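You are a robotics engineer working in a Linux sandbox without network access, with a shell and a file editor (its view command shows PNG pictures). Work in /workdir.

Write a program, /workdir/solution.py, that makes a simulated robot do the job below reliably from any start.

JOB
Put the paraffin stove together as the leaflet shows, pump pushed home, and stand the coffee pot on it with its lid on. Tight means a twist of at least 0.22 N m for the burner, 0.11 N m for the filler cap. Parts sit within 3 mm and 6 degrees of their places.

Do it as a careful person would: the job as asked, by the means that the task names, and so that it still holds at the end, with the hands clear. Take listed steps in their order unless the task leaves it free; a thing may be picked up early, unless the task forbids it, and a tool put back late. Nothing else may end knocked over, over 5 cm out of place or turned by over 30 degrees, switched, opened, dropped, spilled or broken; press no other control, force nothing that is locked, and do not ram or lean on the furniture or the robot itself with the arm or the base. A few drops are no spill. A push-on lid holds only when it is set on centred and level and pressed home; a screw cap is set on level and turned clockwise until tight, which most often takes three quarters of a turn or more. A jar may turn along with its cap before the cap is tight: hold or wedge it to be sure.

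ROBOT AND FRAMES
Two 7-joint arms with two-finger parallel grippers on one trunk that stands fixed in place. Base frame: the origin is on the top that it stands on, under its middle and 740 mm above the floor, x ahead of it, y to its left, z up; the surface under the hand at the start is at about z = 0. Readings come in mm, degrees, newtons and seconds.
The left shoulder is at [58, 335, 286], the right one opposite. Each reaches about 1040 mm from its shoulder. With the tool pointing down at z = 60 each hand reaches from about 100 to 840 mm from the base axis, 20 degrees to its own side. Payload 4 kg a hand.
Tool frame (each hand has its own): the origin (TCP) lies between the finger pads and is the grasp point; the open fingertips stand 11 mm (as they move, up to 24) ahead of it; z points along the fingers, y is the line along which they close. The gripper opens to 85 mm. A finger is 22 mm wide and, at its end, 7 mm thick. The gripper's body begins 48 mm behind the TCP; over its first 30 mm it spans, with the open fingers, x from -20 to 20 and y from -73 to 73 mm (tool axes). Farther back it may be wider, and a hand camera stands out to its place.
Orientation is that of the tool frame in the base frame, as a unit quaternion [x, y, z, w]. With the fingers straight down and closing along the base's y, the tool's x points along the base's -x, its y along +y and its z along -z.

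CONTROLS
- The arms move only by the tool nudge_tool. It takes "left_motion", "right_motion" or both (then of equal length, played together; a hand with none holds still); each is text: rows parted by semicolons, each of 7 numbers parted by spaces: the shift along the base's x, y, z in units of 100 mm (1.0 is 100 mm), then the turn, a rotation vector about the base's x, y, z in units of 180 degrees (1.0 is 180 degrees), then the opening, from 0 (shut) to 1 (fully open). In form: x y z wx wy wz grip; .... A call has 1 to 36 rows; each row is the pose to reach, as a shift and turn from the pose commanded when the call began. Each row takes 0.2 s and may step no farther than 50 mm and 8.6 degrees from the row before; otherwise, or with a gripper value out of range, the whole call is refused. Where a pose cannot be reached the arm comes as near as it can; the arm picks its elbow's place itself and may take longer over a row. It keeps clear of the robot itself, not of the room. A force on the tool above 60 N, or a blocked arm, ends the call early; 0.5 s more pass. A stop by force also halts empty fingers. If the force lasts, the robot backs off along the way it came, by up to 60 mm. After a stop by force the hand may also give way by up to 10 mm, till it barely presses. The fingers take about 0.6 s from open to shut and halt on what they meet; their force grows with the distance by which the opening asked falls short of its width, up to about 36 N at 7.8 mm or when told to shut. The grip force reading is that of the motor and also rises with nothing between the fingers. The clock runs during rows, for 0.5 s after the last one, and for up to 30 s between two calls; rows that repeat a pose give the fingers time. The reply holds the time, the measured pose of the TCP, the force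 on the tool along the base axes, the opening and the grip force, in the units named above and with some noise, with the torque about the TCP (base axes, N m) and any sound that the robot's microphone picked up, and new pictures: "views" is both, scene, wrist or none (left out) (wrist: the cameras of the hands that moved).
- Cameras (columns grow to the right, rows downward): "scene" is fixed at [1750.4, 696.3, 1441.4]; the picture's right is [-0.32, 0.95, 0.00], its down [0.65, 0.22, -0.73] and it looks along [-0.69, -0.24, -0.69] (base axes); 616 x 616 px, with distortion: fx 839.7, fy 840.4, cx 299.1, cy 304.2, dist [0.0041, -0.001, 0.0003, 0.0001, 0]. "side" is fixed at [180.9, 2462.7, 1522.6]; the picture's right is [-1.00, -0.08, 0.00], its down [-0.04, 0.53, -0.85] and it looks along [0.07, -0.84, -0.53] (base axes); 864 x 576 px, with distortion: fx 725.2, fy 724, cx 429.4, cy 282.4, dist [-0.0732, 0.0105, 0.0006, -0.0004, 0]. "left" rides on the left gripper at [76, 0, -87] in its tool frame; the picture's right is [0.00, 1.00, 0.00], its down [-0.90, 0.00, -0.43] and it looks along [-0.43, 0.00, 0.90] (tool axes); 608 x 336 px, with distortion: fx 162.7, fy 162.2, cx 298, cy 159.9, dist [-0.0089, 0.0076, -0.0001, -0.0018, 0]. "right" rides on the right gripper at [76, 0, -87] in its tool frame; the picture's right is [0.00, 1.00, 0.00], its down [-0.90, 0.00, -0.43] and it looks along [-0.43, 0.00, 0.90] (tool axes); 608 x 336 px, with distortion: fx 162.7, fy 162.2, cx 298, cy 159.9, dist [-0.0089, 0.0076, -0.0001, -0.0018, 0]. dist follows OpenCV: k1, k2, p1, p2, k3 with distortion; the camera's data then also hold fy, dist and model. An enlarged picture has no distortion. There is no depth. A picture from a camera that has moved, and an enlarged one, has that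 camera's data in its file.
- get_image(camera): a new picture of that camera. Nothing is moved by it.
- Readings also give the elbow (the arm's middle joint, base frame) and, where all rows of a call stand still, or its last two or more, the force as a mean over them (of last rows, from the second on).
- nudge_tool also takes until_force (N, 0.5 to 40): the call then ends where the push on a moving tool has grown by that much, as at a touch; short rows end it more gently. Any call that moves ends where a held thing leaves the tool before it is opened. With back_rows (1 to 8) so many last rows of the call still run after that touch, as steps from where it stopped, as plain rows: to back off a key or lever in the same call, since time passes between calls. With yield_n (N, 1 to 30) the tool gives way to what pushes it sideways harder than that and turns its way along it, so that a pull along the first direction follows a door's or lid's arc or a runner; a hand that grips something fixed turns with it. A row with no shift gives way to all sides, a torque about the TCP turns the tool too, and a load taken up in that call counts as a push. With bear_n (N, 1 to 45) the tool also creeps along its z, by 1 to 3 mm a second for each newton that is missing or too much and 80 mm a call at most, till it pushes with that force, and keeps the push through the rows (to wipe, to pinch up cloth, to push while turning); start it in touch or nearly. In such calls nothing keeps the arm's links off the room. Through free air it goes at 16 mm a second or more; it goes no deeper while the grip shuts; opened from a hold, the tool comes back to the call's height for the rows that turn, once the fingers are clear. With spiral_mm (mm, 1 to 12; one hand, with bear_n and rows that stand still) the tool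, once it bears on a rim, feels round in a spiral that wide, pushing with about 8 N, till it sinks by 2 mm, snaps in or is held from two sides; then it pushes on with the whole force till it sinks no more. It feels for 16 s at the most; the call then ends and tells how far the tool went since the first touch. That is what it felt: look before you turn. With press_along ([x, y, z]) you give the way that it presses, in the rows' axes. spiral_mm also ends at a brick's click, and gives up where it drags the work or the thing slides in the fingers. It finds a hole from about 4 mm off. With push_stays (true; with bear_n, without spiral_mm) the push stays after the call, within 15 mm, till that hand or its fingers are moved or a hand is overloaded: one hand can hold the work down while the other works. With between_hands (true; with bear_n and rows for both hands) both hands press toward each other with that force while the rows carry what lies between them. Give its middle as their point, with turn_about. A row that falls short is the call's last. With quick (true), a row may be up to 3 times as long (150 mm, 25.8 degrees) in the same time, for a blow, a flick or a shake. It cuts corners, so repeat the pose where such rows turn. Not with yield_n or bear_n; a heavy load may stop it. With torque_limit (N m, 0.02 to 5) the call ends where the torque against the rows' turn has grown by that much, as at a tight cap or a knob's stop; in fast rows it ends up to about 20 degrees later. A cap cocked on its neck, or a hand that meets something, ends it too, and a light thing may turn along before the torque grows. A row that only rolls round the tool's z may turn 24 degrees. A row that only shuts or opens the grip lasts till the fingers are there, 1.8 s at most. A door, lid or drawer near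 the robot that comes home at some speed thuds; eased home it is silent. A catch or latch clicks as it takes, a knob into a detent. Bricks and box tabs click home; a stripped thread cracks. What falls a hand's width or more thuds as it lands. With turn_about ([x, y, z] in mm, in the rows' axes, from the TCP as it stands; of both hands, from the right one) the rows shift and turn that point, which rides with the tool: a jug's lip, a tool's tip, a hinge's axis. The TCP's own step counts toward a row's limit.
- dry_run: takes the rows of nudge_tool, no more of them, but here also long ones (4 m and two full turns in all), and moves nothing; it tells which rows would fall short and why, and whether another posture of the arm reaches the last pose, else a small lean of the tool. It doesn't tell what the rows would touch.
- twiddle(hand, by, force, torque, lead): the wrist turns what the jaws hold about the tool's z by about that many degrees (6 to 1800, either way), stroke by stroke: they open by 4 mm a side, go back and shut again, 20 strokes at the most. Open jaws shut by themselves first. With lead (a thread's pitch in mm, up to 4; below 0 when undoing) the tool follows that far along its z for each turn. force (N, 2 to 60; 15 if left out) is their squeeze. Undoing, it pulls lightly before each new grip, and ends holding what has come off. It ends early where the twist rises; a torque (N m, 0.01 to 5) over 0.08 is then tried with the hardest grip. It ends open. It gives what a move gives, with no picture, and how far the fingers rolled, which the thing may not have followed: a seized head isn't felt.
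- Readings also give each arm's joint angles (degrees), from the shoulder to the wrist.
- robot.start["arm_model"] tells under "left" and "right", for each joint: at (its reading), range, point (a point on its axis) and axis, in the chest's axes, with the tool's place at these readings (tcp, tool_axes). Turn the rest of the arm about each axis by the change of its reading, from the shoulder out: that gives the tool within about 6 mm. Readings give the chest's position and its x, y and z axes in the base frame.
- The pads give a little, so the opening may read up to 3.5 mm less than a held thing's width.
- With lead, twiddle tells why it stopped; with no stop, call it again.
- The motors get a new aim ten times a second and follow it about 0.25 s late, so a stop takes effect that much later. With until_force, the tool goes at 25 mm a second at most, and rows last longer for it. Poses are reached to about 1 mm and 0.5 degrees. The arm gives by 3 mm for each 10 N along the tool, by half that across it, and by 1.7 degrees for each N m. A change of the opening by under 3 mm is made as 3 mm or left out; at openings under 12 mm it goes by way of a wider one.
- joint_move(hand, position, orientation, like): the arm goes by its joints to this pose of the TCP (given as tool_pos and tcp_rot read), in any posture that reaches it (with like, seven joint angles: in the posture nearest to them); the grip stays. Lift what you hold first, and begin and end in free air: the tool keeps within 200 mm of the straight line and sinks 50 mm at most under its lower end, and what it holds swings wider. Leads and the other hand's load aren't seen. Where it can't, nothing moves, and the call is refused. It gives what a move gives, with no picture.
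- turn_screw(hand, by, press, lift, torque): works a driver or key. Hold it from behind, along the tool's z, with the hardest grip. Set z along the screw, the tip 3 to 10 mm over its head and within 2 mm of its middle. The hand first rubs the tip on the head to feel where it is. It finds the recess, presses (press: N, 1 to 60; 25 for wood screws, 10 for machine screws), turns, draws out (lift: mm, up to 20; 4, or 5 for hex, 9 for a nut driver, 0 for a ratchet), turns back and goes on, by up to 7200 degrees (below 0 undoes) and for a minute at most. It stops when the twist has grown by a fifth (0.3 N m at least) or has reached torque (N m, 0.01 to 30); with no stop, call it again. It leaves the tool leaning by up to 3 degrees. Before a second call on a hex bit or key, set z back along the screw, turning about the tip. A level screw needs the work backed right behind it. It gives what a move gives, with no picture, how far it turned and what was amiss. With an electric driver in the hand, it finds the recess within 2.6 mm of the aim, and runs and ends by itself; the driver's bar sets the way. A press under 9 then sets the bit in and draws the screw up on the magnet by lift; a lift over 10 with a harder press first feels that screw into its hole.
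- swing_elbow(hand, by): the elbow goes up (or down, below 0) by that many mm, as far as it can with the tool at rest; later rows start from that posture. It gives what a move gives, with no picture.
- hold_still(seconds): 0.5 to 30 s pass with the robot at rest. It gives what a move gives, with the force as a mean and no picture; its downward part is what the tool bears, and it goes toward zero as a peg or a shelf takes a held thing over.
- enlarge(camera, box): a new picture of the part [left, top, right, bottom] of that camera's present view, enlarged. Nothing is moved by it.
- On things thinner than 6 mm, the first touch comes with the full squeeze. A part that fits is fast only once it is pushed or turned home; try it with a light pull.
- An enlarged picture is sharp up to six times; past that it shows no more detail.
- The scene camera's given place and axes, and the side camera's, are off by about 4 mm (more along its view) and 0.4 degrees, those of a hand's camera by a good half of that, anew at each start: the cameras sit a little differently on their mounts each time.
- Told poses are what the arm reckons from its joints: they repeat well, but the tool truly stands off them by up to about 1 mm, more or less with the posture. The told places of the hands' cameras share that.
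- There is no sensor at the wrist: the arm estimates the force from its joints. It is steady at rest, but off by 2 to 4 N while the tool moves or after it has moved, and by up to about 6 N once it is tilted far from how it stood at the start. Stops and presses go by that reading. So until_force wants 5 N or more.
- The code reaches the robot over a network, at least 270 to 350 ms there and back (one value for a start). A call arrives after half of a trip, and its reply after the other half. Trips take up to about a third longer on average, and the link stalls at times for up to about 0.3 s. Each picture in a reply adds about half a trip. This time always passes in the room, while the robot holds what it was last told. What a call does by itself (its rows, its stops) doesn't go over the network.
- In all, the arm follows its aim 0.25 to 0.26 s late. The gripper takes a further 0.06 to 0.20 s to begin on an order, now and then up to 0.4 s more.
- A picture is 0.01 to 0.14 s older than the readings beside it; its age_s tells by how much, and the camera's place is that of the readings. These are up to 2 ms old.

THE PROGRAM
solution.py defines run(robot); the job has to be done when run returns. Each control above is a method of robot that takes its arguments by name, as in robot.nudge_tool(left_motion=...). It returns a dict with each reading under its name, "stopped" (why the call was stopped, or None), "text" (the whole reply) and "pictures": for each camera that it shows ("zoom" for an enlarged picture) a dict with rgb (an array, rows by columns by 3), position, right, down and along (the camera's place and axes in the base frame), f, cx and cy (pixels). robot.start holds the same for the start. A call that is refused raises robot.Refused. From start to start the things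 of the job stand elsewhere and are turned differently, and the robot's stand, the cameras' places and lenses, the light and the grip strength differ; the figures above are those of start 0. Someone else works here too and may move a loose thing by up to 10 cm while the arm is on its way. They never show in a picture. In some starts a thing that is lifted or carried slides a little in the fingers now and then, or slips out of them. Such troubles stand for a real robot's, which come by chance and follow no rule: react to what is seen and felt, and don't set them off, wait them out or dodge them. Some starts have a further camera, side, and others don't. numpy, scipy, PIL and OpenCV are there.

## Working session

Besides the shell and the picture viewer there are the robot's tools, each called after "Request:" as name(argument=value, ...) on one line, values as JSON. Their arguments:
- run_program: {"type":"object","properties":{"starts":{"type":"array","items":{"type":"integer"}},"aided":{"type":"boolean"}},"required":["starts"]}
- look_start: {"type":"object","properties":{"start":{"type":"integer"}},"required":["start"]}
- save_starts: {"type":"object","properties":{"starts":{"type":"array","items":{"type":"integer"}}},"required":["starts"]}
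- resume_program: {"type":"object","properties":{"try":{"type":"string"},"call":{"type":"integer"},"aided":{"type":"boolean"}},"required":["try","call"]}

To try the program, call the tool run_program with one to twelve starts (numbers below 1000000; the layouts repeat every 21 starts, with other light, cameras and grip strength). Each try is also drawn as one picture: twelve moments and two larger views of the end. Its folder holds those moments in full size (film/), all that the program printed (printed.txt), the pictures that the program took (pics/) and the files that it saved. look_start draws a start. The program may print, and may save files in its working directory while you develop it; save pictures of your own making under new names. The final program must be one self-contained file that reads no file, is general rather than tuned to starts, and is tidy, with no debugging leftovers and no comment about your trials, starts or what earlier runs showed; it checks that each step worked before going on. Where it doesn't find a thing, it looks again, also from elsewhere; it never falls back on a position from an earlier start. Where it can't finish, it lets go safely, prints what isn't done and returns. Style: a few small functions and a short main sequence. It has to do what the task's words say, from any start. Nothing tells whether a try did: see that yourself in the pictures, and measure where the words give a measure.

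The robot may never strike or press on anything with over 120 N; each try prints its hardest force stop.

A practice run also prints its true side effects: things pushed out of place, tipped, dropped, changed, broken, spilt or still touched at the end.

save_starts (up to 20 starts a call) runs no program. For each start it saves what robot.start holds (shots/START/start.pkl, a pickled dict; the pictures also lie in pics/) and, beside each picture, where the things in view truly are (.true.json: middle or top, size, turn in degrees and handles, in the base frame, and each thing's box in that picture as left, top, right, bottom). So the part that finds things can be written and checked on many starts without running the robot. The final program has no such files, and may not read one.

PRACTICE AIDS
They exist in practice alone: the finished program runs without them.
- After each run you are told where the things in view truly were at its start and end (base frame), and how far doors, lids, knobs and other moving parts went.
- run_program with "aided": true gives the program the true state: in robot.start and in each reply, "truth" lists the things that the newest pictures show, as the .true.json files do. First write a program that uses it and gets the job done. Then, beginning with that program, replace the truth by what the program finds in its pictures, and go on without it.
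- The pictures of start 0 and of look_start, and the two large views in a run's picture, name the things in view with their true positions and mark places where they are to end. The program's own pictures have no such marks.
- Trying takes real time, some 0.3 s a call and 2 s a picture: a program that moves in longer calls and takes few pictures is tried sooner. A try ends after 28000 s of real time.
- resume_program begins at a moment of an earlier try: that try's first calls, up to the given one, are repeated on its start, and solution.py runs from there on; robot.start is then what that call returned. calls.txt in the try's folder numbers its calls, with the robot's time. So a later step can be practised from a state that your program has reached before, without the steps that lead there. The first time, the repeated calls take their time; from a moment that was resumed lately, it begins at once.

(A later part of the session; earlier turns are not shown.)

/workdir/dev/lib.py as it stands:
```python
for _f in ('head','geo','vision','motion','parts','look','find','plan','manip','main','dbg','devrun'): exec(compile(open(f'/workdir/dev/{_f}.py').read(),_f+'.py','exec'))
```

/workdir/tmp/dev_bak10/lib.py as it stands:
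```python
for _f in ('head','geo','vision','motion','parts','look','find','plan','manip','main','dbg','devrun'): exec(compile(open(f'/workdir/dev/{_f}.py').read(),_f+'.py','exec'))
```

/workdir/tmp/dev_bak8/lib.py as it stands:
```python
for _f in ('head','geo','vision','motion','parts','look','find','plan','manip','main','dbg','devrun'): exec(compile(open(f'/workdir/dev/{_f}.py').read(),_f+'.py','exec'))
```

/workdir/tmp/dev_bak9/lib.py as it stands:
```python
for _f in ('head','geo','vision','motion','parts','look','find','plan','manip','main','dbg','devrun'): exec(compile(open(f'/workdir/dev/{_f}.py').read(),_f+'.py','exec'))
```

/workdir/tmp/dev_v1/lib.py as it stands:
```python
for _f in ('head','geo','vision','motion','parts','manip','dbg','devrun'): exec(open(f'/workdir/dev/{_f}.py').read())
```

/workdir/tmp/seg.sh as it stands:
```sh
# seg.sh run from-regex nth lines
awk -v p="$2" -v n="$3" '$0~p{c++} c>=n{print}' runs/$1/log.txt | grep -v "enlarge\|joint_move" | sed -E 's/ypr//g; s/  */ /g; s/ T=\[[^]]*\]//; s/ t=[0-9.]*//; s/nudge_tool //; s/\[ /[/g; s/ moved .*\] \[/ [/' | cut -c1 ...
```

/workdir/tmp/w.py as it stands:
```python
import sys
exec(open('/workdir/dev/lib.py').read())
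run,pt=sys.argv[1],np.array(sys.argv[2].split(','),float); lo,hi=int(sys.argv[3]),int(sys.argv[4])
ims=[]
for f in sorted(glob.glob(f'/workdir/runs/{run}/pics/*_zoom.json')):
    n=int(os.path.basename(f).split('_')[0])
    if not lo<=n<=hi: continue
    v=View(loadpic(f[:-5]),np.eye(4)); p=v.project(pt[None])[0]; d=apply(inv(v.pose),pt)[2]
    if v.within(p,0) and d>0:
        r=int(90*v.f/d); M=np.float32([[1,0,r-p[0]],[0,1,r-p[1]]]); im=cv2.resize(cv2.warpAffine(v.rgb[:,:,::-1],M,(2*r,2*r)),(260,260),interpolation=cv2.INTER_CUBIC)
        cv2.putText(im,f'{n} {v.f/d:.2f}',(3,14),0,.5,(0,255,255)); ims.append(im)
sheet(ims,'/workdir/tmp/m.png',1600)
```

Request:
run_program(starts=[205,208,210,211,212,215,217,219], aided=true)

```text
start 205: the program ran to its end; ended at 2105 s after 734 calls; force stops 2, the hardest at 76 N; side effects: none; picture: runs/034_start205/film.png
truly, at the start (base frame, mm): stove tank middle [310.0, 184.0, 52.0], turned -96.0 degrees; pump plunger middle [228.0, -40.0, 20.0], turned -14.0 degrees; spirit cup middle [144.0, 113.0, 7.0], turned -143.0 degrees; small burner cap middle [433.0, 29.0, 10.0], turned -103.0 degrees; large burner cap middle [459.0, 101.0, 14.0], turned 16.0 degrees; stove leg middle [427.0, 352.0, 99.0], turned 179.0 degrees; stove leg middle [427.0, 402.0, 99.0], turned 179.0 degrees; stove leg middle [428.0, 452.0, 99.0], turned 179.0 degrees; pot ring middle [307.0, 653.0, 5.0], turned -126.0 degrees; copper coffee pot middle [283.0, -310.0, 46.0], turned 162.0 degrees; coffee pot lid middle [340.0, -49.0, 21.0], turned 165.0 degrees; filler cap middle [136.0, 241.0, 9.0], turned -93.0 degrees; burner middle [329.0, 473.0, 20.0], turned -86.0 degrees; leg stand middle [421.0, 402.0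, 23.0], turned -91.0 degrees; pump rest middle [229.0, -40.0, 11.0], turned -105.0 degrees; burner peg middle [245.0, 345.0, 12.0], turned -90.0 degrees
truly, at the end (base frame, mm): stove tank middle [455.0, 133.0, 52.0], turned -153.0 degrees; pump plunger middle [228.0, -40.0, 20.0], turned -14.0 degrees; spirit cup middle [453.0, 132.0, 97.0], turned 145.0 degrees; small burner cap middle [442.0, 21.0, 10.0], turned -109.0 degrees; large burner cap middle [526.0, 61.0, 14.0], turned 7.0 degrees; stove leg middle [427.0, 352.0, 99.0], turned 179.0 degrees; stove leg middle [427.0, 402.0, 99.0], turned 179.0 degrees; stove leg middle [428.0, 452.0, 99.0], turned 179.0 degrees; pot ring middle [307.0, 653.0, 5.0], turned -126.0 degrees; copper coffee pot middle [283.0, -310.0, 46.0], turned 162.0 degrees; coffee pot lid middle [340.0, -49.0, 21.0], turned 165.0 degrees; burner middle [329.0, 473.0, 20.0], turned -86.0 degrees
Trying again: the tank slipped out of the fingers.
Trying again: the filler cap slipped out of the fingers.
Trying again: the filler cap was let fall.
Trying again: neither hand can take the filler cap to its place.
Trying again: the filler cap doesn't sit in its place.
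Trying again: the filler cap lies the other way round.
Trying again: the burner is not where it was.
Trying again: the burner lies the other way round.
Trying again: the right hand missed the burner.
Trying again: the burner lies the other way round.
Trying again: the burner lies the other way round.
Trying again: the burner lies the other way round.
Trying again: the left hand was stopped on its way.
Trying again: the left hand was stopped on its way.
Trying again: the burner is not where it was.
Trying again: the right hand missed the burner.
give up 10 tries failed

start 208: the program ran to its end; ended at 1945 s after 707 calls; force stops 0; side effects: none; picture: runs/034_start208/film.png
truly, at the start (base frame, mm): stove tank middle [316.0, 2.0, 52.0], turned -110.0 degrees; pump plunger middle [221.0, -217.0, 20.0], turned 28.0 degrees; spirit cup middle [504.0, -102.0, 7.0], turned -24.0 degrees; small burner cap middle [432.0, -291.0, 10.0], turned -36.0 degrees; large burner cap middle [512.0, 10.0, 14.0], turned -140.0 degrees; stove leg middle [510.0, 123.0, 99.0], turned 165.0 degrees; stove leg middle [523.0, 172.0, 99.0], turned 165.0 degrees; stove leg middle [535.0, 220.0, 99.0], turned 165.0 degrees; pot ring middle [412.0, 410.0, 5.0], turned -82.0 degrees; copper coffee pot middle [325.0, -483.0, 46.0], turned -106.0 degrees; coffee pot lid middle [388.0, -194.0, 21.0], turned 180.0 degrees; filler cap middle [283.0, 215.0, 9.0], turned -61.0 degrees; burner middle [398.0, 323.0, 25.0], turned -150.0 degrees; leg stand middle [517.0, 173.0, 23.0], turned -105.0 degrees; stove leaflet middle [694.0, -248.0, 133.0], turned -91.0 degrees; burner peg middle [245.0, 145.0, 12.0], turned -90.0 degrees
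truly, at the end (base frame, mm): stove tank middle [315.0, 3.0, 52.0], turned -110.0 degrees; pump plunger middle [221.0, -217.0, 20.0], turned 28.0 degrees; spirit cup middle [315.0, 1.0, 97.0], turned -171.0 degrees; small burner cap middle [314.0, 0.0, 147.0], turned -75.0 degrees; large burner cap middle [314.0, 0.0, 151.0], turned 102.0 degrees; stove leg middle [510.0, 123.0, 99.0], turned 165.0 degrees; stove leg middle [523.0, 172.0, 99.0], turned 165.0 degrees; stove leg middle [535.0, 220.0, 99.0], turned 165.0 degrees; pot ring middle [412.0, 410.0, 5.0], turned -82.0 degrees; copper coffee pot middle [325.0, -483.0, 46.0], turned -106.0 degrees; coffee pot lid middle [388.0, -194.0, 21.0], turned 180.0 degrees; filler cap middle [280.0, 38.0, 87.0], turned 145.0 degrees; burner middle [315.0, 0.0, 122.0], turned -95.0 degrees
Trying again: the filler cap was let fall.
Trying again: the burner was let fall.
Trying again: the small cap was let fall.
Trying again: the large cap was let fall.

start 210: the program ran to its end; ended at 1966 s after 700 calls; force stops 0; side effects: none; picture: runs/034_start210/film.png
truly, at the start (base frame, mm): stove tank middle [403.0, 166.0, 52.0], turned -133.0 degrees; pump plunger middle [76.0, 101.0, 20.0], turned -41.0 degrees; spirit cup middle [248.0, 300.0, 7.0], turned 10.0 degrees; small burner cap middle [189.0, 192.0, 10.0], turned 76.0 degrees; large burner cap middle [145.0, 245.0, 14.0], turned 88.0 degrees; stove leg middle [532.0, 258.0, 99.0], turned 131.0 degrees; stove leg middle [570.0, 290.0, 99.0], turned 131.0 degrees; stove leg middle [608.0, 323.0, 99.0], turned 131.0 degrees; pot ring middle [644.0, 503.0, 5.0], turned 38.0 degrees; copper coffee pot middle [80.0, -123.0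, 46.0], turned 43.0 degrees; coffee pot lid middle [257.0, -14.0, 21.0], turned -116.0 degrees; filler cap middle [282.0, 452.0, 9.0], turned -176.0 degrees; burner middle [537.0, 418.0, 20.0], turned 13.0 degrees; burner peg middle [382.0, 389.0, 12.0], turned -135.0 degrees; stove leaflet middle [399.0, -204.0, 133.0], turned -139.0 degrees; leg stand middle [566.0, 295.0, 23.0], turned -139.0 degrees
truly, at the end (base frame, mm): stove tank middle [408.0, 231.0, 52.0], turned -136.0 degrees; pump plunger middle [76.0, 101.0, 20.0], turned -41.0 degrees; spirit cup middle [405.0, 230.0, 97.0], turned -167.0 degrees; small burner cap middle [406.0, 229.0, 147.0], turned 54.0 degrees; large burner cap middle [406.0, 229.0, 151.0], turned 156.0 degrees; stove leg middle [532.0, 258.0, 99.0], turned 131.0 degrees; stove leg middle [570.0, 290.0, 99.0], turned 131.0 degrees; stove leg middle [608.0, 323.0, 99.0], turned 131.0 degrees; pot ring middle [644.0, 503.0, 5.0], turned 38.0 degrees; copper coffee pot middle [80.0, -123.0, 46.0], turned 43.0 degrees; coffee pot lid middle [271.0, -12.0, 21.0], turned -117.0 degrees; filler cap middle [391.0, 279.0, 87.0], turned 79.0 degrees; burner middle [406.0, 229.0, 122.0], turned -83.0 degrees
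Trying again: the filler cap was let fall.
Trying again: the burner was let fall.
Trying again: the small cap was let fall.
Trying again: neither hand can take the small cap to its place.
Trying again: the large cap was let fall.

start 211: the program ran to its end; ended at 1854 s after 681 calls; force stops 0; side effects: none; picture: runs/034_start211/film.png
truly, at the start (base frame, mm): stove tank middle [235.0, 149.0, 52.0], turned 179.0 degrees; pump plunger middle [219.0, -72.0, 20.0], turned -16.0 degrees; spirit cup middle [355.0, -134.0, 7.0], turned 160.0 degrees; small burner cap middle [292.0, -38.0, 10.0], turned 137.0 degrees; large burner cap middle [481.0, 29.0, 14.0], turned 154.0 degrees; stove leg middle [466.0, 297.0, 99.0], turned -167.0 degrees; stove leg middle [455.0, 346.0, 99.0], turned -167.0 degrees; stove leg middle [443.0, 394.0, 99.0], turned -167.0 degrees; pot ring middle [202.0, 508.0, 5.0], turned 1.0 degrees; copper coffee pot middle [329.0, -312.0, 46.0], turned 16.0 degrees; coffee pot lid middle [419.0, 137.0, 21.0], turned -71.0 degrees; filler cap middle [420.0, 543.0, 9.0], turned -49.0 degrees; burner middle [340.0, 566.0, 20.0], turned 90.0 degrees; pump rest middle [220.0, -71.0, 11.0], turned -107.0 degrees; stove leaflet middle [665.0, -41.0, 133.0], turned -89.0 degrees; leg stand middle [449.0, 344.0, 23.0], turned -77.0 degrees
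truly, at the end (base frame, mm): stove tank middle [276.0, 83.0, 52.0], turned 1.0 degrees; pump plunger middle [219.0, -72.0, 20.0], turned -16.0 degrees; spirit cup middle [279.0, 83.0, 97.0], turned 85.0 degrees; small burner cap middle [279.0, 83.0, 147.0], turned 151.0 degrees; large burner cap middle [279.0, 82.0, 151.0], turned -75.0 degrees; stove leg middle [466.0, 297.0, 99.0], turned -167.0 degrees; stove leg middle [455.0, 346.0, 99.0], turned -167.0 degrees; stove leg middle [443.0, 394.0, 99.0], turned -167.0 degrees; pot ring middle [202.0, 508.0, 5.0], turned 1.0 degrees; copper coffee pot middle [329.0, -312.0, 46.0], turned 16.0 degrees; coffee pot lid middle [422.0, 139.0, 21.0], turned -69.0 degrees; filler cap middle [256.0, 36.0, 87.0], turned 165.0 degrees; burner middle [279.0, 83.0, 122.0], turned -154.0 degrees
Trying again: the filler cap was let fall.
Trying again: the spirit cup is not where it was.
Trying again: the burner lies the other way round.
Trying again: the burner lies the other way round.
Trying again: the burner was let fall.
Trying again: the small cap was let fall.
Trying again: the large cap was let fall.

start 212: the program ran to its end; ended at 1297 s after 442 calls; force stops 0; side effects: none; picture: runs/034_start212/film.png
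truly, at the start (base frame, mm): stove tank middle [567.0, 167.0, 52.0], turned 159.0 degrees; pump plunger middle [706.0, 330.0, 20.0], turned 156.0 degrees; spirit cup middle [277.0, 362.0, 7.0], turned -116.0 degrees; small burner cap middle [691.0, 517.0, 10.0], turned -154.0 degrees; large burner cap middle [507.0, 357.0, 14.0], turned -104.0 degrees; stove leg middle [294.0, 245.0, 99.0], turned -42.0 degrees; stove leg middle [261.0, 208.0, 99.0], turned -42.0 degrees; stove leg middle [227.0, 170.0, 99.0], turned -42.0 degrees; pot ring middle [195.0, -97.0, 5.0], turned -18.0 degrees; copper coffee pot middle [672.0, 658.0, 46.0], turned 59.0 degrees; coffee pot lid middle [545.0, 491.0, 21.0], turned 120.0 degrees; filler cap middle [266.0, 68.0, 9.0], turned -48.0 degrees; burner middle [160.0, 84.0, 20.0], turned -41.0 degrees; stove leaflet middle [360.0, 670.0, 133.0], turned 37.0 degrees; burner peg middle [361.0, 71.0, 12.0], turned 45.0 degrees; leg stand middle [265.0, 204.0, 23.0], turned 48.0 degrees
truly, at the end (base frame, mm): stove tank middle [478.0, 189.0, 52.0], turned 48.0 degrees; pump plunger middle [706.0, 330.0, 20.0], turned 156.0 degrees; spirit cup middle [481.0, 191.0, 97.0], turned -60.0 degrees; small burner cap middle [691.0, 517.0, 10.0], turned -154.0 degrees; large burner cap middle [507.0, 357.0, 14.0], turned -104.0 degrees; stove leg middle [294.0, 245.0, 99.0], turned -42.0 degrees; stove leg middle [261.0, 208.0, 99.0], turned -42.0 degrees; stove leg middle [227.0, 170.0, 99.0], turned -42.0 degrees; pot ring middle [195.0, -97.0, 5.0], turned -18.0 degrees; copper coffee pot middle [672.0, 658.0, 46.0], turned 59.0 degrees; coffee pot lid middle [545.0, 491.0, 21.0], turned 120.0 degrees; filler cap middle [498.0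, 143.0, 87.0], turned -108.0 degrees; burner middle [558.0, 74.0, 29.0], turned 133.0 degrees
Trying again: the filler cap was let fall.
Trying again: neither hand can take the filler cap to its place.
Trying again: the burner was let fall.
Trying again: the burner lies the other way round.
Trying again: the burner lies the other way round.
Trying again: the burner lies the other way round.
Trying again: the burner lies the other way round.
Trying again: the burner lies the other way round.
Trying again: the burner lies the other way round.
Trying again: the burner lies the other way round.
Trying again: the burner lies the other way round.
Trying again: the burner lies the other way round.
give up 10 tries failed

start 215: the program ran to its end; ended at 1654 s after 615 calls; force stops 0; side effects: none; picture: runs/034_start215/film.png
truly, at the start (base frame, mm): stove tank middle [373.0, 171.0, 52.0], turned -142.0 degrees; pump plunger middle [206.0, 34.0, 20.0], turned -63.0 degrees; spirit cup middle [426.0, 11.0, 7.0], turned 35.0 degrees; small burner cap middle [80.0, 159.0, 10.0], turned 108.0 degrees; large burner cap middle [185.0, 134.0, 14.0], turned -105.0 degrees; stove leg middle [566.0, 199.0, 99.0], turned 130.0 degrees; stove leg middle [604.0, 231.0, 99.0], turned 130.0 degrees; stove leg middle [643.0, 263.0, 99.0], turned 130.0 degrees; pot ring middle [681.0, 469.0, 5.0], turned -111.0 degrees; copper coffee pot middle [86.0, -143.0, 46.0], turned 139.0 degrees; coffee pot lid middle [238.0, -95.0, 21.0], turned 48.0 degrees; filler cap middle [546.0, 60.0, 9.0], turned 98.0 degrees; burner middle [753.0, 361.0, 20.0], turned -121.0 degrees; stove leaflet middle [443.0, -227.0, 133.0], turned -140.0 degrees; pump rest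 middle [208.0, 34.0, 11.0], turned -154.0 degrees; burner peg middle [417.0, 354.0, 12.0], turned -135.0 degrees
truly, at the end (base frame, mm): stove tank middle [374.0, 171.0, 52.0], turned -142.0 degrees; pump plunger middle [206.0, 34.0, 20.0], turned -63.0 degrees; spirit cup middle [372.0, 169.0, 97.0], turned -36.0 degrees; small burner cap middle [372.0, 170.0, 147.0], turned -103.0 degrees; large burner cap middle [372.0, 170.0, 151.0], turned -87.0 degrees; stove leg middle [566.0, 199.0, 99.0], turned 130.0 degrees; stove leg middle [604.0, 231.0, 99.0], turned 130.0 degrees; stove leg middle [643.0, 263.0, 99.0], turned 130.0 degrees; pot ring middle [681.0, 469.0, 5.0], turned -111.0 degrees; copper coffee pot middle [86.0, -143.0, 46.0], turned 139.0 degrees; coffee pot lid middle [238.0, -95.0, 21.0], turned 48.0 degrees; filler cap middle [363.0, 221.0, 87.0], turned -44.0 degrees; burner middle [372.0, 170.0, 122.0], turned -168.0 degrees
Trying again: the filler cap was let fall.
Trying again: the burner was let fall.
Trying again: the burner slipped out of the fingers.
Trying again: the small cap was let fall.
Trying again: the large cap was let fall.

start 217: the program ran to its end; ended at 2013 s after 749 calls; force stops 0; side effects: none; picture: runs/034_start217/film.png
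truly, at the start (base frame, mm): stove tank middle [377.0, 35.0, 52.0], turned -1.0 degrees; pump plunger middle [176.0, -182.0, 20.0], turned 31.0 degrees; spirit cup middle [202.0, -58.0, 7.0], turned 49.0 degrees; small burner cap middle [375.0, -110.0, 10.0], turned -164.0 degrees; large burner cap middle [159.0, 117.0, 14.0], turned 35.0 degrees; stove leg middle [485.0, 250.0, 99.0], turned -149.0 degrees; stove leg middle [459.0, 293.0, 99.0], turned -149.0 degrees; stove leg middle [433.0, 336.0, 99.0], turned -149.0 degrees; pot ring middle [344.0, 561.0, 5.0], turned -151.0 degrees; copper coffee pot middle [451.0, -338.0, 46.0], turned 104.0 degrees; coffee pot lid middle [488.0, -142.0, 21.0], turned 65.0 degrees; filler cap middle [219.0, 168.0, 9.0], turned 162.0 degrees; burner middle [201.0, 418.0, 20.0], turned 121.0 degrees; leg stand middle [454.0, 290.0, 23.0], turned -59.0 degrees; stove leaflet middle [684.0, -111.0, 133.0], turned -90.0 degrees; burner peg middle [245.0, 245.0, 12.0], turned -90.0 degrees
truly, at the end (base frame, mm): stove tank middle [311.0, 50.0, 52.0], turned 0.0 degrees; pump plunger middle [176.0, -182.0, 20.0], turned 31.0 degrees; spirit cup middle [313.0, 50.0, 97.0], turned -175.0 degrees; small burner cap middle [314.0, 50.0, 147.0], turned -81.0 degrees; large burner cap middle [313.0, 50.0, 151.0], turned -26.0 degrees; stove leg middle [485.0, 250.0, 99.0], turned -149.0 degrees; stove leg middle [459.0, 293.0, 99.0], turned -149.0 degrees; stove leg middle [433.0, 336.0, 99.0], turned -149.0 degrees; pot ring middle [344.0, 561.0, 5.0], turned -151.0 degrees; copper coffee pot middle [451.0, -338.0, 46.0], turned 104.0 degrees; coffee pot lid middle [488.0, -142.0, 21.0], turned 65.0 degrees; filler cap middle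 [289.0, 4.0, 87.0], turned 176.0 degrees; burner middle [313.0, 50.0, 122.0], turned -168.0 degrees
Trying again: the filler cap was let fall.
Trying again: the spirit cup slipped out of the fingers.
Trying again: the burner lies the other way round.
Trying again: the burner lies the other way round.
Trying again: the burner was let fall.
Trying again: the burner slipped out of the fingers.
Trying again: the small cap was let fall.
Trying again: neither hand can take the small cap to its place.
Trying again: the large cap was let fall.

start 219: the program ran to its end; ended at 1680 s after 643 calls; force stops 0; side effects: none; picture: runs/034_start219/film.png
truly, at the start (base frame, mm): stove tank middle [447.0, -33.0, 52.0], turned -16.0 degrees; pump plunger middle [717.0, -103.0, 20.0], turned 90.0 degrees; spirit cup middle [817.0, -153.0, 7.0], turned -34.0 degrees; small burner cap middle [613.0, -238.0, 10.0], turned 127.0 degrees; large burner cap middle [611.0, -113.0, 14.0], turned 152.0 degrees; stove leg middle [416.0, 171.0, 99.0], turned -91.0 degrees; stove leg middle [366.0, 172.0, 99.0], turned -91.0 degrees; stove leg middle [316.0, 173.0, 99.0], turned -91.0 degrees; pot ring middle [61.0, -152.0, 5.0], turned -88.0 degrees; copper coffee pot middle [872.0, 91.0, 46.0], turned 171.0 degrees; coffee pot lid middle [658.0, 106.0, 21.0], turned 14.0 degrees; filler cap middle [225.0, 8.0, 9.0], turned -127.0 degrees; burner middle [554.0, -180.0, 20.0], turned 93.0 degrees; leg stand middle [366.0, 166.0, 23.0], turned -1.0 degrees; stove leaflet middle [684.0, 294.0, 133.0], turned -1.0 degrees; burner peg middle [305.0, -105.0, 12.0], turned 0.0 degrees
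truly, at the end (base frame, mm): stove tank middle [528.0, -24.0, 52.0], turned -25.0 degrees; pump plunger middle [717.0, -103.0, 20.0], turned 90.0 degrees; spirit cup middle [530.0, -25.0, 97.0], turned 52.0 degrees; small burner cap middle [530.0, -25.0, 147.0], turned -40.0 degrees; large burner cap middle [530.0, -25.0, 151.0], turned 78.0 degrees; stove leg middle [416.0, 171.0, 99.0], turned -91.0 degrees; stove leg middle [366.0, 172.0, 99.0], turned -91.0 degrees; stove leg middle [316.0, 173.0, 99.0], turned -91.0 degrees; pot ring middle [61.0, -152.0, 5.0], turned -88.0 degrees; copper coffee pot middle [872.0, 91.0, 46.0], turned 171.0 degrees; coffee pot lid middle [658.0, 106.0, 21.0], turned 14.0 degrees; filler cap middle [489.0, -56.0, 87.0], turned -90.0 degrees; burner middle [530.0, -25.0, 122.0], turned 124.0 degrees
Trying again: the filler cap was let fall.
Trying again: the burner was let fall.
Trying again: the small cap was let fall.
Trying again: the large cap was let fall.
Trying again: neither hand can take the large cap to its place.
```

```bash
cd /workdir; for s in 212 211; do sh tmp/seg.sh 034_start$s "###### burner" 1 400 | grep -v "located tank" | grep -B7 -A5 "other way round" | head -40 | cut -c1-140; echo; done
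```

```text
 evidence -0.9 249 165
 located burner 0.55 [559.71 84.56 54.52] [44.02 19.52 166.14] [0.55 0.55 0.55 0.52]
###### burner
plan burner left 43.8 grasp 19 first 15.2 over
#396 L p=[547.1, 124.1, 167.5] F=[-0.6, -0.5, -0.5] w=85.1 g=0.0 
 evidence -0.9 93 116
 located burner 0.52 [555.51 49.15 -24.01] [85.46 25.06 0.34] [0.64 0.64 0.61 0.61]
!!!! FAILED the burner lies the other way round
#400 L p=[557.7, 67.8, 207.0] F=[-0.6, 1.2, -1.6] w=85.1 g=0.0 
###### burner
plan burner left 6.8 grasp 0 first 0.8 None
 evidence 0.9 110 116
 located burner 0.64 [559.26 84.57 53.3 ] [100.32 23.26 -172.71] [0.47 0.47 0.45 0.44]
!!!! FAILED the burner lies the other way round
#404 L p=[563.6, 132.1, 152.8] F=[0.9, -0.5, -0.3] w=85.1 g=0.1 
###### burner
plan burner left 43.8 grasp 19 first 15.2 over
 evidence -0.9 94 122
 located burner 0.53 [554.84 49.06 -23.9 ] [82.09 25.13 -0.26] [0.65 0.64 0.59 0.61]
!!!! FAILED the burner lies the other way round
#410 L p=[556.1, 66.9, 207.4] F=[-0.6, 1.3, -2.4] w=85.1 g=0.0 
###### burner
plan burner left 6.8 grasp 0 first 0.9 None
 evidence 0.9 113 118
 located burner 0.64 [559.39 84.55 53.37] [99.08 23.43 -173.18] [0.47 0.48 0.46 0.45]
!!!! FAILED the burner lies the other way round
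#414 L p=[565.7, 131.2, 153.6] F=[0.7, -0.8, -2.6] w=85.1 g=0.0 
###### burner
plan burner left 43.8 grasp 19 first 15.2 over
 evidence -0.9 90 126
 located burner 0.52 [554.5 48.95 -24.01] [81.11 25.49 -0.43] [0.63 0.63 0.63 0.64]
!!!! FAILED the burner lies the other way round
#420 L p=[556.9, 67.4, 207.2] F=[-1.0, 1.0, -1.8] w=85.1 g=0.0 
###### burner
plan burner left 6.8 grasp 0 first 0.9 None
 evidence 0.9 115 119
 located burner 0.65 [559.24 84.62 53.56] [98.56 23.47 -173.35] [0.48 0.49 0.45 0.44]
!!!! FAILED the burner lies the other way round
#424 L p=[566.6, 132.2, 152.5] F=[-0.6, -0.5, -2.5] w=85.1 g=0.0 
###### burner

#398 L p=[279.4, 81.0, 180.2] F=[0.6, -0.5, -0.9] w=85.2 g=0.0 
 evidence 0.4 129 127
 located burner 0.65 [339.99 592.7 9.33] [-90.76 68.21 -0.29] [0.65 0.64 0.64 0.49]
#405 L p=[342.3, 646.6, 78.7] F=[0.1, 0.0, 1.0] w=34.8 g=0.1 
#406 L p=[343.5, 628.0, 55.9] F=[-0.3, -0.3, 0.7] w=34.8 g=0.1 
 evidence 0.4 116 128
 located burner 0.52 [340.04 512.69 40.54] [-104.21 68.36 166.29] [0.63 0.63 0.62 0.62]
!!!! FAILED the burner lies the other way round
#408 L p=[348.7, 673.5, 110.0] F=[0.3, -1.0, -0.4] w=34.8 g=0.1 
###### burner
plan burner left 18.3 grasp 7 first 7.7 [500. -80. 0.] [0. 0. 0.]
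#409 L p=[349.0, 673.0, 109.9] F=[0.0, -1.0, 0.1] w=85.2 g=0.0 
 evidence -0.3 54 117
 located burner 0.68 [339.35 593.45 8.89] [-89.1 69.19 0.5 ] [0.37 0.37 0.34 0.37]
!!!! FAILED the burner lies the other way round
#413 L p=[339.1, 684.8, 92.8] F=[-1.7, -0.6, 0.4] w=85.2 g=0.0 left hand out of reach, approached as far as the arm can: row 5 (row 5: joint
###### burner
plan burner left 7.2 grasp 0 first 4.6 None
 evidence 0.4 228 94
 located burner 0.71 [339.95 592.33 8.07] [-54.64 63.97 32.2 ] [0.71 0.71 0.71 0.71]
```

```bash
cd /workdir; sh tmp/seg.sh 034_start205 "###### burner" 1 130 | grep -v "located tank" | cut -c1-140; grep -n "located burner\|evidence" runs/034_start205/log.txt | head -8 | cut -c1-150
```

```text
###### burner
plan burner left 31.5 grasp 20 first 15.9 [280. 100. 58.] [0. 0. 180.]
#427 L p=[348.2, 70.3, 226.8] F=[-0.2, 1.0, 1.0] w=85.1 g=0.1 
 evidence -0.4 -38 -61
 located burner 0.13 [570.06 -158.28 58.74] [-0.73 -67.73 179.83] [0.13 0.14 0.14 0.15]
!!!! FAILED the burner is not where it was
#430 L p=[474.0, -156.8, 178.9] F=[0.2, 0.4, 1.3] w=84.8 g=0.1 
 evidence -0.7 -78 -137
 located burner 0.13 [589.87 -158.05 52.74] [14.77 -46.18 179.61] [0.05 0.1 0.09 0.13]
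 evidence -0.9 58 11
 located burner 0.36 [659.87 -156.34 61.72] [-47.83 9.12 -153.66] [0.36 0.32 0.32 0.3 ]
#441 R p=[559.6, -198.0, 499.9] F=[1.2, -0.3, -2.7] w=85.1 g=0.1 
detect burner
 votes [0.45 0.39 0.07 0.05]
 evidence -0.3 56 41
 located burner 0.33 [624.22 -139.78 63.75] [-94.83 7.23 -109.55] [0.26 0.31 0.33 0.28]
 evidence 0.4 71 53
 located burner 0.33 [704.21 -137.51 28.86] [-146.84 60.47 25.26] [0.33 0.33 0.31 0.32]
 evidence -0.6 21 -21
 located burner 0.28 [692.01 -129.78 65.86] [145.06 -9.71 -126.35] [0.22 0.26 0.28 0.26]
 evidence -0.4 97 108
 located burner 0.37 [699.13 -146.12 24.92] [103.37 25.77 -59.43] [0.39 0.39 0.33 0.37]
###### burner
plan burner left 4.7 grasp 0 first 2.2 None
 evidence 0.5 57 63
 located burner 0.46 [626.19 -147.55 62.93] [132.11 48.5 136.87] [0.37 0.39 0.35 0.3 ]
!!!! FAILED the burner lies the other way round
#510 L p=[525.6, -143.5, 114.9] F=[0.3, 1.2, 2.9] w=84.8 g=0.0 
###### burner
plan burner right 43.1 grasp 18 first 15.2 over
 evidence -0.4 54 23
 located burner 0.39 [621.59 -146.71 59.65] [-0.28 -66.81 -179.58] [0.27 0.39 0.38 0.39]
#517 R p=[643.0, -146.3, 148.1] F=[1.4, -0.8, -1.0] w=34.7 g=0.0 
#518 R p=[628.6, -147.2, 118.5] F=[0.5, -0.2, -1.2] w=34.7 g=0.1 
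 evidence -0.4 29 27
 located burner 0.33 [622.18 -136.16 62.84] [-3.73 -66.55 -179.07] [0.29 0.32 0.33 0.29]
#520 R p=[629.1, -137.3, 121.8] F=[0.3, 0.4, -1.0] w=34.7 g=0.1 
 evidence -0.4 28 13
 located burner 0.32 [621.79 -136.39 62.63] [-3.59 -66.53 -179.18] [0.32 0.31 0.29 0.32]
#522 R p=[629.0, -136.8, 121.7] F=[0.2, 0.2, -1.1] w=34.7 g=0.0 
#523 {'until_force': 12} R p=[626.4, -137.1, 79.0] F=[0.0, -0.1, -1.1] w=34.7 g=0.0 
#524 R p=[626.4, -137.1, 79.2] F=[0.0, 0.2, -1.2] w=0.0 g=32.5 
#525 R p=[626.4, -137.1, 79.1] F=[0.0, 0.1, -1.0] w=34.7 g=0.1 
#526 R p=[630.6, -137.7, 149.4] F=[1.3, -0.4, -2.7] w=34.7 g=0.1 
!!!! FAILED the right hand missed the burner
#527 R p=[634.6, -137.8, 219.2] F=[0.7, 0.0, -1.6] w=34.7 g=0.1 
 evidence -0.4 69 70
 located burner 0.33 [700.09 -144.1 18.64] [-2.85 -60.69 -0.39] [0.28 0.33 0.35 0.32]
 evidence 0.5 83 51
 located burner 0.35 [701.01 -138.03 17.63] [47.57 -52.37 -39.1 ] [0.35 0.35 0.31 0.33]
#535 R p=[634.7, -189.8, 499.9] F=[1.0, -1.2, -0.7] w=85.1 g=0.1 
detect burner
 votes [0.24 0.24 0.22 0.19]
 evidence -0.3 58 45
 located burner 0.33 [620.35 -145.69 61.77] [119.05 55.83 124.89] [0.27 0.33 0.32 0.3 ]
 evidence 0.5 87 37
 located burner 0.35 [701.27 -150.72 22.26] [110.3 42.88 -50.66] [0.35 0.35 0.32 0.33]
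 evidence -0.4 18 -33
 located burner 0.28 [690.07 -122.76 52.33] [-14.16 51.66 135.35] [0.23 0.25 0.25 0.28]
 evidence 0.5 119 111
 located burner 0.37 [698.86 -146.24 24.38] [29.06 -58.48 -26.49] [0.37 0.37 0.31 0.29]
 evidence -0.5 -20 -66
 located burner 0.22 [693. -130.95 64.77] [-5.15 48.13 142.59] [0.22 0.23 0.23 0.24]
 evidence 0.4 44 12
 located burner 0.30 [704.25 -135.72 23.88] [158.7 62.17 -22.69] [0.3 0.28 0.29 0.31]
###### burner
plan burner left 4.7 grasp 0 first 2.1 None
 evidence 0.5 57 58
 located burner 0.44 [626.05 -147.78 64.05] [133.13 47.71 138.48] [0.36 0.38 0.35 0.3 ]
!!!! FAILED the burner lies the other way round
#607 L p=[526.1, -142.4, 116.2] F=[1.5, -0.7, 2.9] w=85.1 g=0.1 
###### burner
plan burner right 43.2 grasp 18 first 15.3 over
 evidence -0.5 17 44
 located burner 0.40 [701.62 -144.1 24.13] [-29.59 -60.06 26.26] [0.29 0.25 0.25 0.23]
!!!! FAILED the burner lies the other way round
#614 R p=[657.5, -184.4, 212.7] F=[0.5, -0.3, -1.2] w=85.1 g=0.0 
###### burner
plan burner left 4.8 grasp 0 first 2.2 None
 evidence 0.5 72 68
 located burner 0.40 [702.13 -143.38 22.65] [130.8 49.51 -44.61] [0.4 0.4 0.39 0.41]
#621 L p=[589.5, -143.6, 80.6] F=[1.8, 0.6, 3.8] w=60.8 g=0.0 
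#622 L p=[616.2, -147.5, 68.0] F=[1.1, 1.2, 4.1] w=60.8 g=0.0 
 evidence 0.5 77 61
 located burner 0.40 [693.02 -137.04 22.77] [143.77 46.15 -40.2 ] [0.36 0.33 0.4 0.32]
#624 L p=[612.3, -156.6, 74.9] F=[-0.8, 0.6, 2.9] w=61.3 g=0.2 
 evidence 0.5 71 34
 located burner 0.39 [691.02 -141.92 23.52] [149.98 45.14 -40.65] [0.33 0.35 0.38 0.39]
#626 L p=[613.3, -170.7, 75.5] F=[1.4, 0.9, 2.1] w=60.8 g=0.0 
 evidence 0.6 53 54
 located burner 0.44 [637.46 -159.79 71.07] [163.67 42.72 142.52] [0.32 0.36 0.31 0.33]
!!!! FAILED the burner lies the other way round
#628 L p=[558.2, -192.1, 113.3] F=[1.1, 1.4, 2.4] w=61.3 g=0.1 
###### burner
plan burner left 41.0 grasp 16 first 10.9 over
#629 L p=[558.4, -191.4, 113.2] F=[1.4, -0.1, 2.7] w=84.8 g=0.0 
#0 T stove leaflet 735 -29 133 1 0
#0 T stove leaflet 749 -29 140 6 0
!!!! FAILED the left hand was stopped on its way
#634 L p=[668.2, -20.8, 202.9] F=[1.4, -3.0, 2.8] w=84.8 g=0.2 
#0 T stove leaflet 744 -25 138 5 0
###### burner
plan burner left 41.8 grasp 15 first 11.6 over
#0 T stove leaflet 754 -37 143 9 0
#0 T stove leaflet 734 -72 133 0 0
!!!! FAILED the left hand was stopped on its way
#637 L p=[666.0, -11.2, 151.8] F=[2.6, -1.2, 2.0] w=84.8 g=0.0 
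#0 T stove leaflet 734 -62 133 0 0
###### burner
plan burner right 43.5 grasp 20 first 15.6 over
 evidence -0.6 13 -12
 located burner 0.29 [647.58 -149.61 70.9 ] [21.78 -51.04 -158.87] [0.17 0.29 0.26 0.18]
#643 R p=[615.1, -186.7, 145.4] F=[0.3, 0.2, -1.9] w=33.9 g=0.1 
#644 R p=[639.4, -170.8, 120.4] F=[0.8, 0.8, -0.6] w=33.9 g=0.1 
 evidence -0.6 -10 -31
 located burner 0.21 [647.74 -150.13 71.82] [22.46 -49.96 -159.92] [0.21 0.23 0.23 0.22]
!!!! FAILED the burner is not where it was
#646 R p=[627.5, -199.6, 183.3] F=[0.5, -0.4, -2.0] w=33.9 g=0.0 
 evidence -0.8 -1 -61
 located burner 0.25 [660.79 -146.11 64.29] [38.67 -31.01 -168.84] [0.18 0.23 0.21 0.25]
 evidence -0.0 4 -2
 located burner 0.25 [631.67 -175.32 33.44] [105.77 -41.33 90.08] [0.25 0.26 0.27 0.21]
#653 R p=[548.6, -165.1, 500.0] F=[0.8, 0.4, -1.3] w=85.1 g=0.0 
detect burner
 votes [0.22 0.19 0.12 0.11]
 evidence -0.4 93 75
 located burner 0.40 [626.9 -179.99 59.05] [125.66 48.22 131.4 ] [0.3 0.4 0.38 0.37]
 evidence 0.6 82 69
 located burner 0.34 [696.67 -185.8 18.72] [71.83 -7.54 -55. ] [0.34 0.35 0.36 0.33]
 evidence -0.7 18 -18
206:   evidence 0.4 47 72
207:   located burner 0.37 [ 567.06 -152.68   55.17] ypr [ -91.35    4.52 -113.8 ] moved [-7.37  7.93 97.93] ypr [  -2.23   -4.99 -179.91] [0.2  0.29 
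208:   evidence -0.4 82 48
209:   located burner 0.39 [ 569.2  -158.39   58.19] ypr [ -88.62   -5.36 -111.27] moved [-0.33  0.03  0.05] ypr [ 0.1   0.16 -0.01] [0.39 0.39 0.35 0
216:   evidence 0.1 40 -31
217:   located burner 0.31 [ 652.04 -161.92    8.34] ypr [-81.07   4.37  87.01] moved [-14.81   1.74   1.14] ypr [ 6.79 13.46 20.73] [0.2  0.31 0.31 0
218:   evidence 0.2 17 -14
219:   located burner 0.28 [ 650.83 -151.21   21.05] ypr [126.11  72.16 -59.74] moved [-0.24  0.04 -0.03] ypr [0.13 0.32 0.04] [0.28 0.28 0.28 0.26]
```

```bash
cd /workdir; grep -n "^table\|mount\|detect\|votes\|located" runs/034_start205/log.txt | head -48 | cut -c1-130; grep -n "#63[0-7] " runs/034_start205/log.txt | cut -c1-330; python3 tmp/w.py 034_start205 329,473,20 0 70
```

```text
66:   votes [1.93 1.75 0.38 0.11]
67:   votes [0.43 0.33 0.32 0.32]
68:table [371.02 203.46  -0.  ] ypr [89.93  0.    0.  ] leaflet [34.53 -6.07  0.01] ypr [-89.66  -0.    -0.  ] wall [-1.    0.   7
69:detect tank
70:   votes [1.85 1.2  0.69]
71:detect pot
72:   votes [1.81 0.38 0.05 0.02]
73:detect ring
74:   votes [0.99 0.   0.   0.  ]
75:detect leg stand
76:   votes [1.1  0.19 0.13 0.05]
92:   mount [ 3.07  0.41 -1.63] ypr [ 0.11 -0.07  0.02] tank [310.16 181.07   0.  ] ypr [-96.39  -0.    -0.  ] 0.61 10
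107:   mount [0.27 0.57 3.18] ypr [ 0.03 -0.15 -0.01] tank [309.5  181.96   0.  ] ypr [-96.25  -0.    -0.  ] 0.61 8
114:   located tank 0.66 [309.4  181.56   0.  ] ypr [-96.26  -0.    -0.  ] moved [ 2.29 -1.72 -0.  ] ypr [-0.11  0.    0.  ] [0.66
120:   located pot 0.51 [ 283.77 -309.61    0.01] ypr [162.47  -0.     0.  ] moved [ 2.41  0.06 -0.  ] ypr [0.06 0.   0.  ] [0.51 
126:   located ring 0.81 [308.19 653.14  -0.  ] ypr [94.21  0.    0.  ] moved [-0.72  0.86 -0.  ] ypr [ 0.04 -0.   -0.  ] [0.81 0.
131:   located leg stand 0.62 [422.02 402.3   -0.  ] ypr [179.36  -0.     0.  ] moved [ 0.97  1.63 -0.  ] ypr [ 0.  0. -0.] [0.62 
132:detect lid
133:   votes [3.53 0.08 0.06 0.02]
139:   located lid 0.78 [340.37 -48.79   0.  ] ypr [90.4  0.   0. ] moved [ 0.66  0.47 -0.  ] ypr [ 0.07  0.   -0.  ] [0.78 0.78 0
140:detect pump rest
141:   votes [0.64 0.25 0.17 0.15]
146:   located pump rest 0.43 [229.78 -39.75   0.01] ypr [-104.86   -0.     -0.  ] moved [-0.18 -0.18 -0.  ] ypr [-0.07  0.    0. 
151:   located pump rest 0.46 [229.95 -39.22   0.01] ypr [-104.9    0.     0. ] moved [0.91 0.34 0.  ] ypr [179.58   0.     0.  ] 
152:detect peg
153:   votes [1.67 0.44 0.09 0.07]
164:   located peg 0.70 [244.12 346.43   0.  ] ypr [89.33  0.    0.  ] moved [-0.7   0.59 -0.  ] ypr [ 0.17  0.   -0.  ] [0.7 0.7 
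165:detect spirit cup
166:   votes [1.39 0.12 0.1  0.09]
171:   located spirit cup 0.62 [143.2  113.58   0.01] ypr [83.26  0.    0.  ] moved [-0.51  0.75 -0.  ] ypr [-1.52 -0.    0.  ] [0
172:detect large cap
173:   votes [2.01 0.15 0.14 0.12]
182:   located large cap 0.66 [459.15 101.13  -0.  ] ypr [86.49  0.    0.  ] moved [-1.05 -0.51  0.  ] ypr [-0.28 -0.    0.  ] [0.
183:detect filler cap
184:   votes [2.9  0.28 0.21 0.15]
198:   located filler cap 0.58 [135.57 241.36   0.01] ypr [80.88  0.    0.  ] moved [-0.35  1.67 -0.  ] ypr [-0.08 -0.    0.  ] [0
199:detect burner
200:   votes [0.41 0.29 0.16 0.13]
207:   located burner 0.37 [ 567.06 -152.68   55.17] ypr [ -91.35    4.52 -113.8 ] moved [-7.37  7.93 97.93] ypr [  -2.23   -4.99 
209:   located burner 0.39 [ 569.2  -158.39   58.19] ypr [ -88.62   -5.36 -111.27] moved [-0.33  0.03  0.05] ypr [ 0.1   0.16 -0.0
217:   located burner 0.31 [ 652.04 -161.92    8.34] ypr [-81.07   4.37  87.01] moved [-14.81   1.74   1.14] ypr [ 6.79 13.46 20.7
219:   located burner 0.28 [ 650.83 -151.21   21.05] ypr [126.11  72.16 -59.74] moved [-0.24  0.04 -0.03] ypr [0.13 0.32 0.04] [0.
227:   located burner 0.20 [ 637.01 -157.5    39.85] ypr [-45.7    0.55 -99.91] moved [-0.62 -0.51 95.87] ypr [  -3.43   -9.85 -16
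229:   located burner 0.32 [ 696.58 -138.3    22.41] ypr [-87.83 -61.38  76.18] moved [-0.04 -0.16 -0.01] ypr [ 0.39  0.06 -0.11] 
230:detect small cap
231:   votes [1.32 0.31 0.25 0.24]
240:   located small cap 0.68 [433.51  28.66  -0.  ] ypr [76.89  0.    0.  ] moved [-0.39 -0.24  0.  ] ypr [-0. -0. -0.] [0.68 0.6
249:   located tank 0.67 [308.88 181.73   0.32] ypr [-96.26  -0.    -0.  ] moved [-0.11 -0.53  0.31] ypr [0. 0. 0.] [0.67 0.67 0.6
939:#630 t=1824.9 joint_move  L p=[558.4, -192.7, 230.0] F=[0.0, 0.2, 3.0] T=[-0.25, 0.51, -0.5] w=84.8 g=0.1 q=[68, 60, 0, 48, 59, 78, -71] 
940:#631 t=1829.2 joint_move  L p=[512.2, -75.6, 64.2] F=[1.6, 1.0, 0.9] T=[-0.06, 0.26, 0.06] w=84.8 g=0.1 q=[39, 63, 0, 47, -6, 82, -51] 
941:#632 t=1833.5 joint_move  L p=[658.9, -77.3, 231.1] F=[-1.0, -3.6, 3.4] T=[0.59, -0.2, -0.08] w=84.8 g=0.0 q=[10, 66, 0, 47, -70, 84, -30] 
943:#633 t=1835.2 joint_move  L p=[674.0, -78.1, 184.1] F=[6.3, -1.9, 9.3] T=[1.09, 0.31, -0.82] w=85.1 g=0.6 q=[12, 60, 0, 62, -70, 66, -16] stopped (left hand): the force on the tool passed its limit at 76 N (the readings are from after the stop); the commanded pose is now the measured one
946:#634 t=1837.2 nudge_tool  L p=[668.2, -20.8, 202.9] F=[1.4, -3.0, 2.8] T=[0.52, -0.09, -0.48] w=84.8 g=0.2 
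950:#635 t=1857.0 joint_move  L p=[664.9, -44.7, 167.4] F=[-21.4, 12.1, 26.5] T=[1.87, -0.89, 1.58] w=83.7 g=0.0 q=[8, 64, -2, 59, -68, 74, 73] 
952:#636 t=1861.9 joint_move  L p=[655.4, -77.1, 123.7] F=[-4.1, -0.5, 4.3] T=[0.71, -0.37, 0.19] w=84.8 g=0.0 q=[11, 67, -2, 61, -70, 69, 163] stopped (left hand): the force on the tool passed its limit at 64 N (the readings are from after the stop); the commanded pose is now the measured one
955:#637 t=1863.8 nudge_tool  L p=[666.0, -11.2, 151.8] F=[2.6, -1.2, 2.0] T=[0.41, -0.03, -0.52] w=84.8 g=0.0 
```

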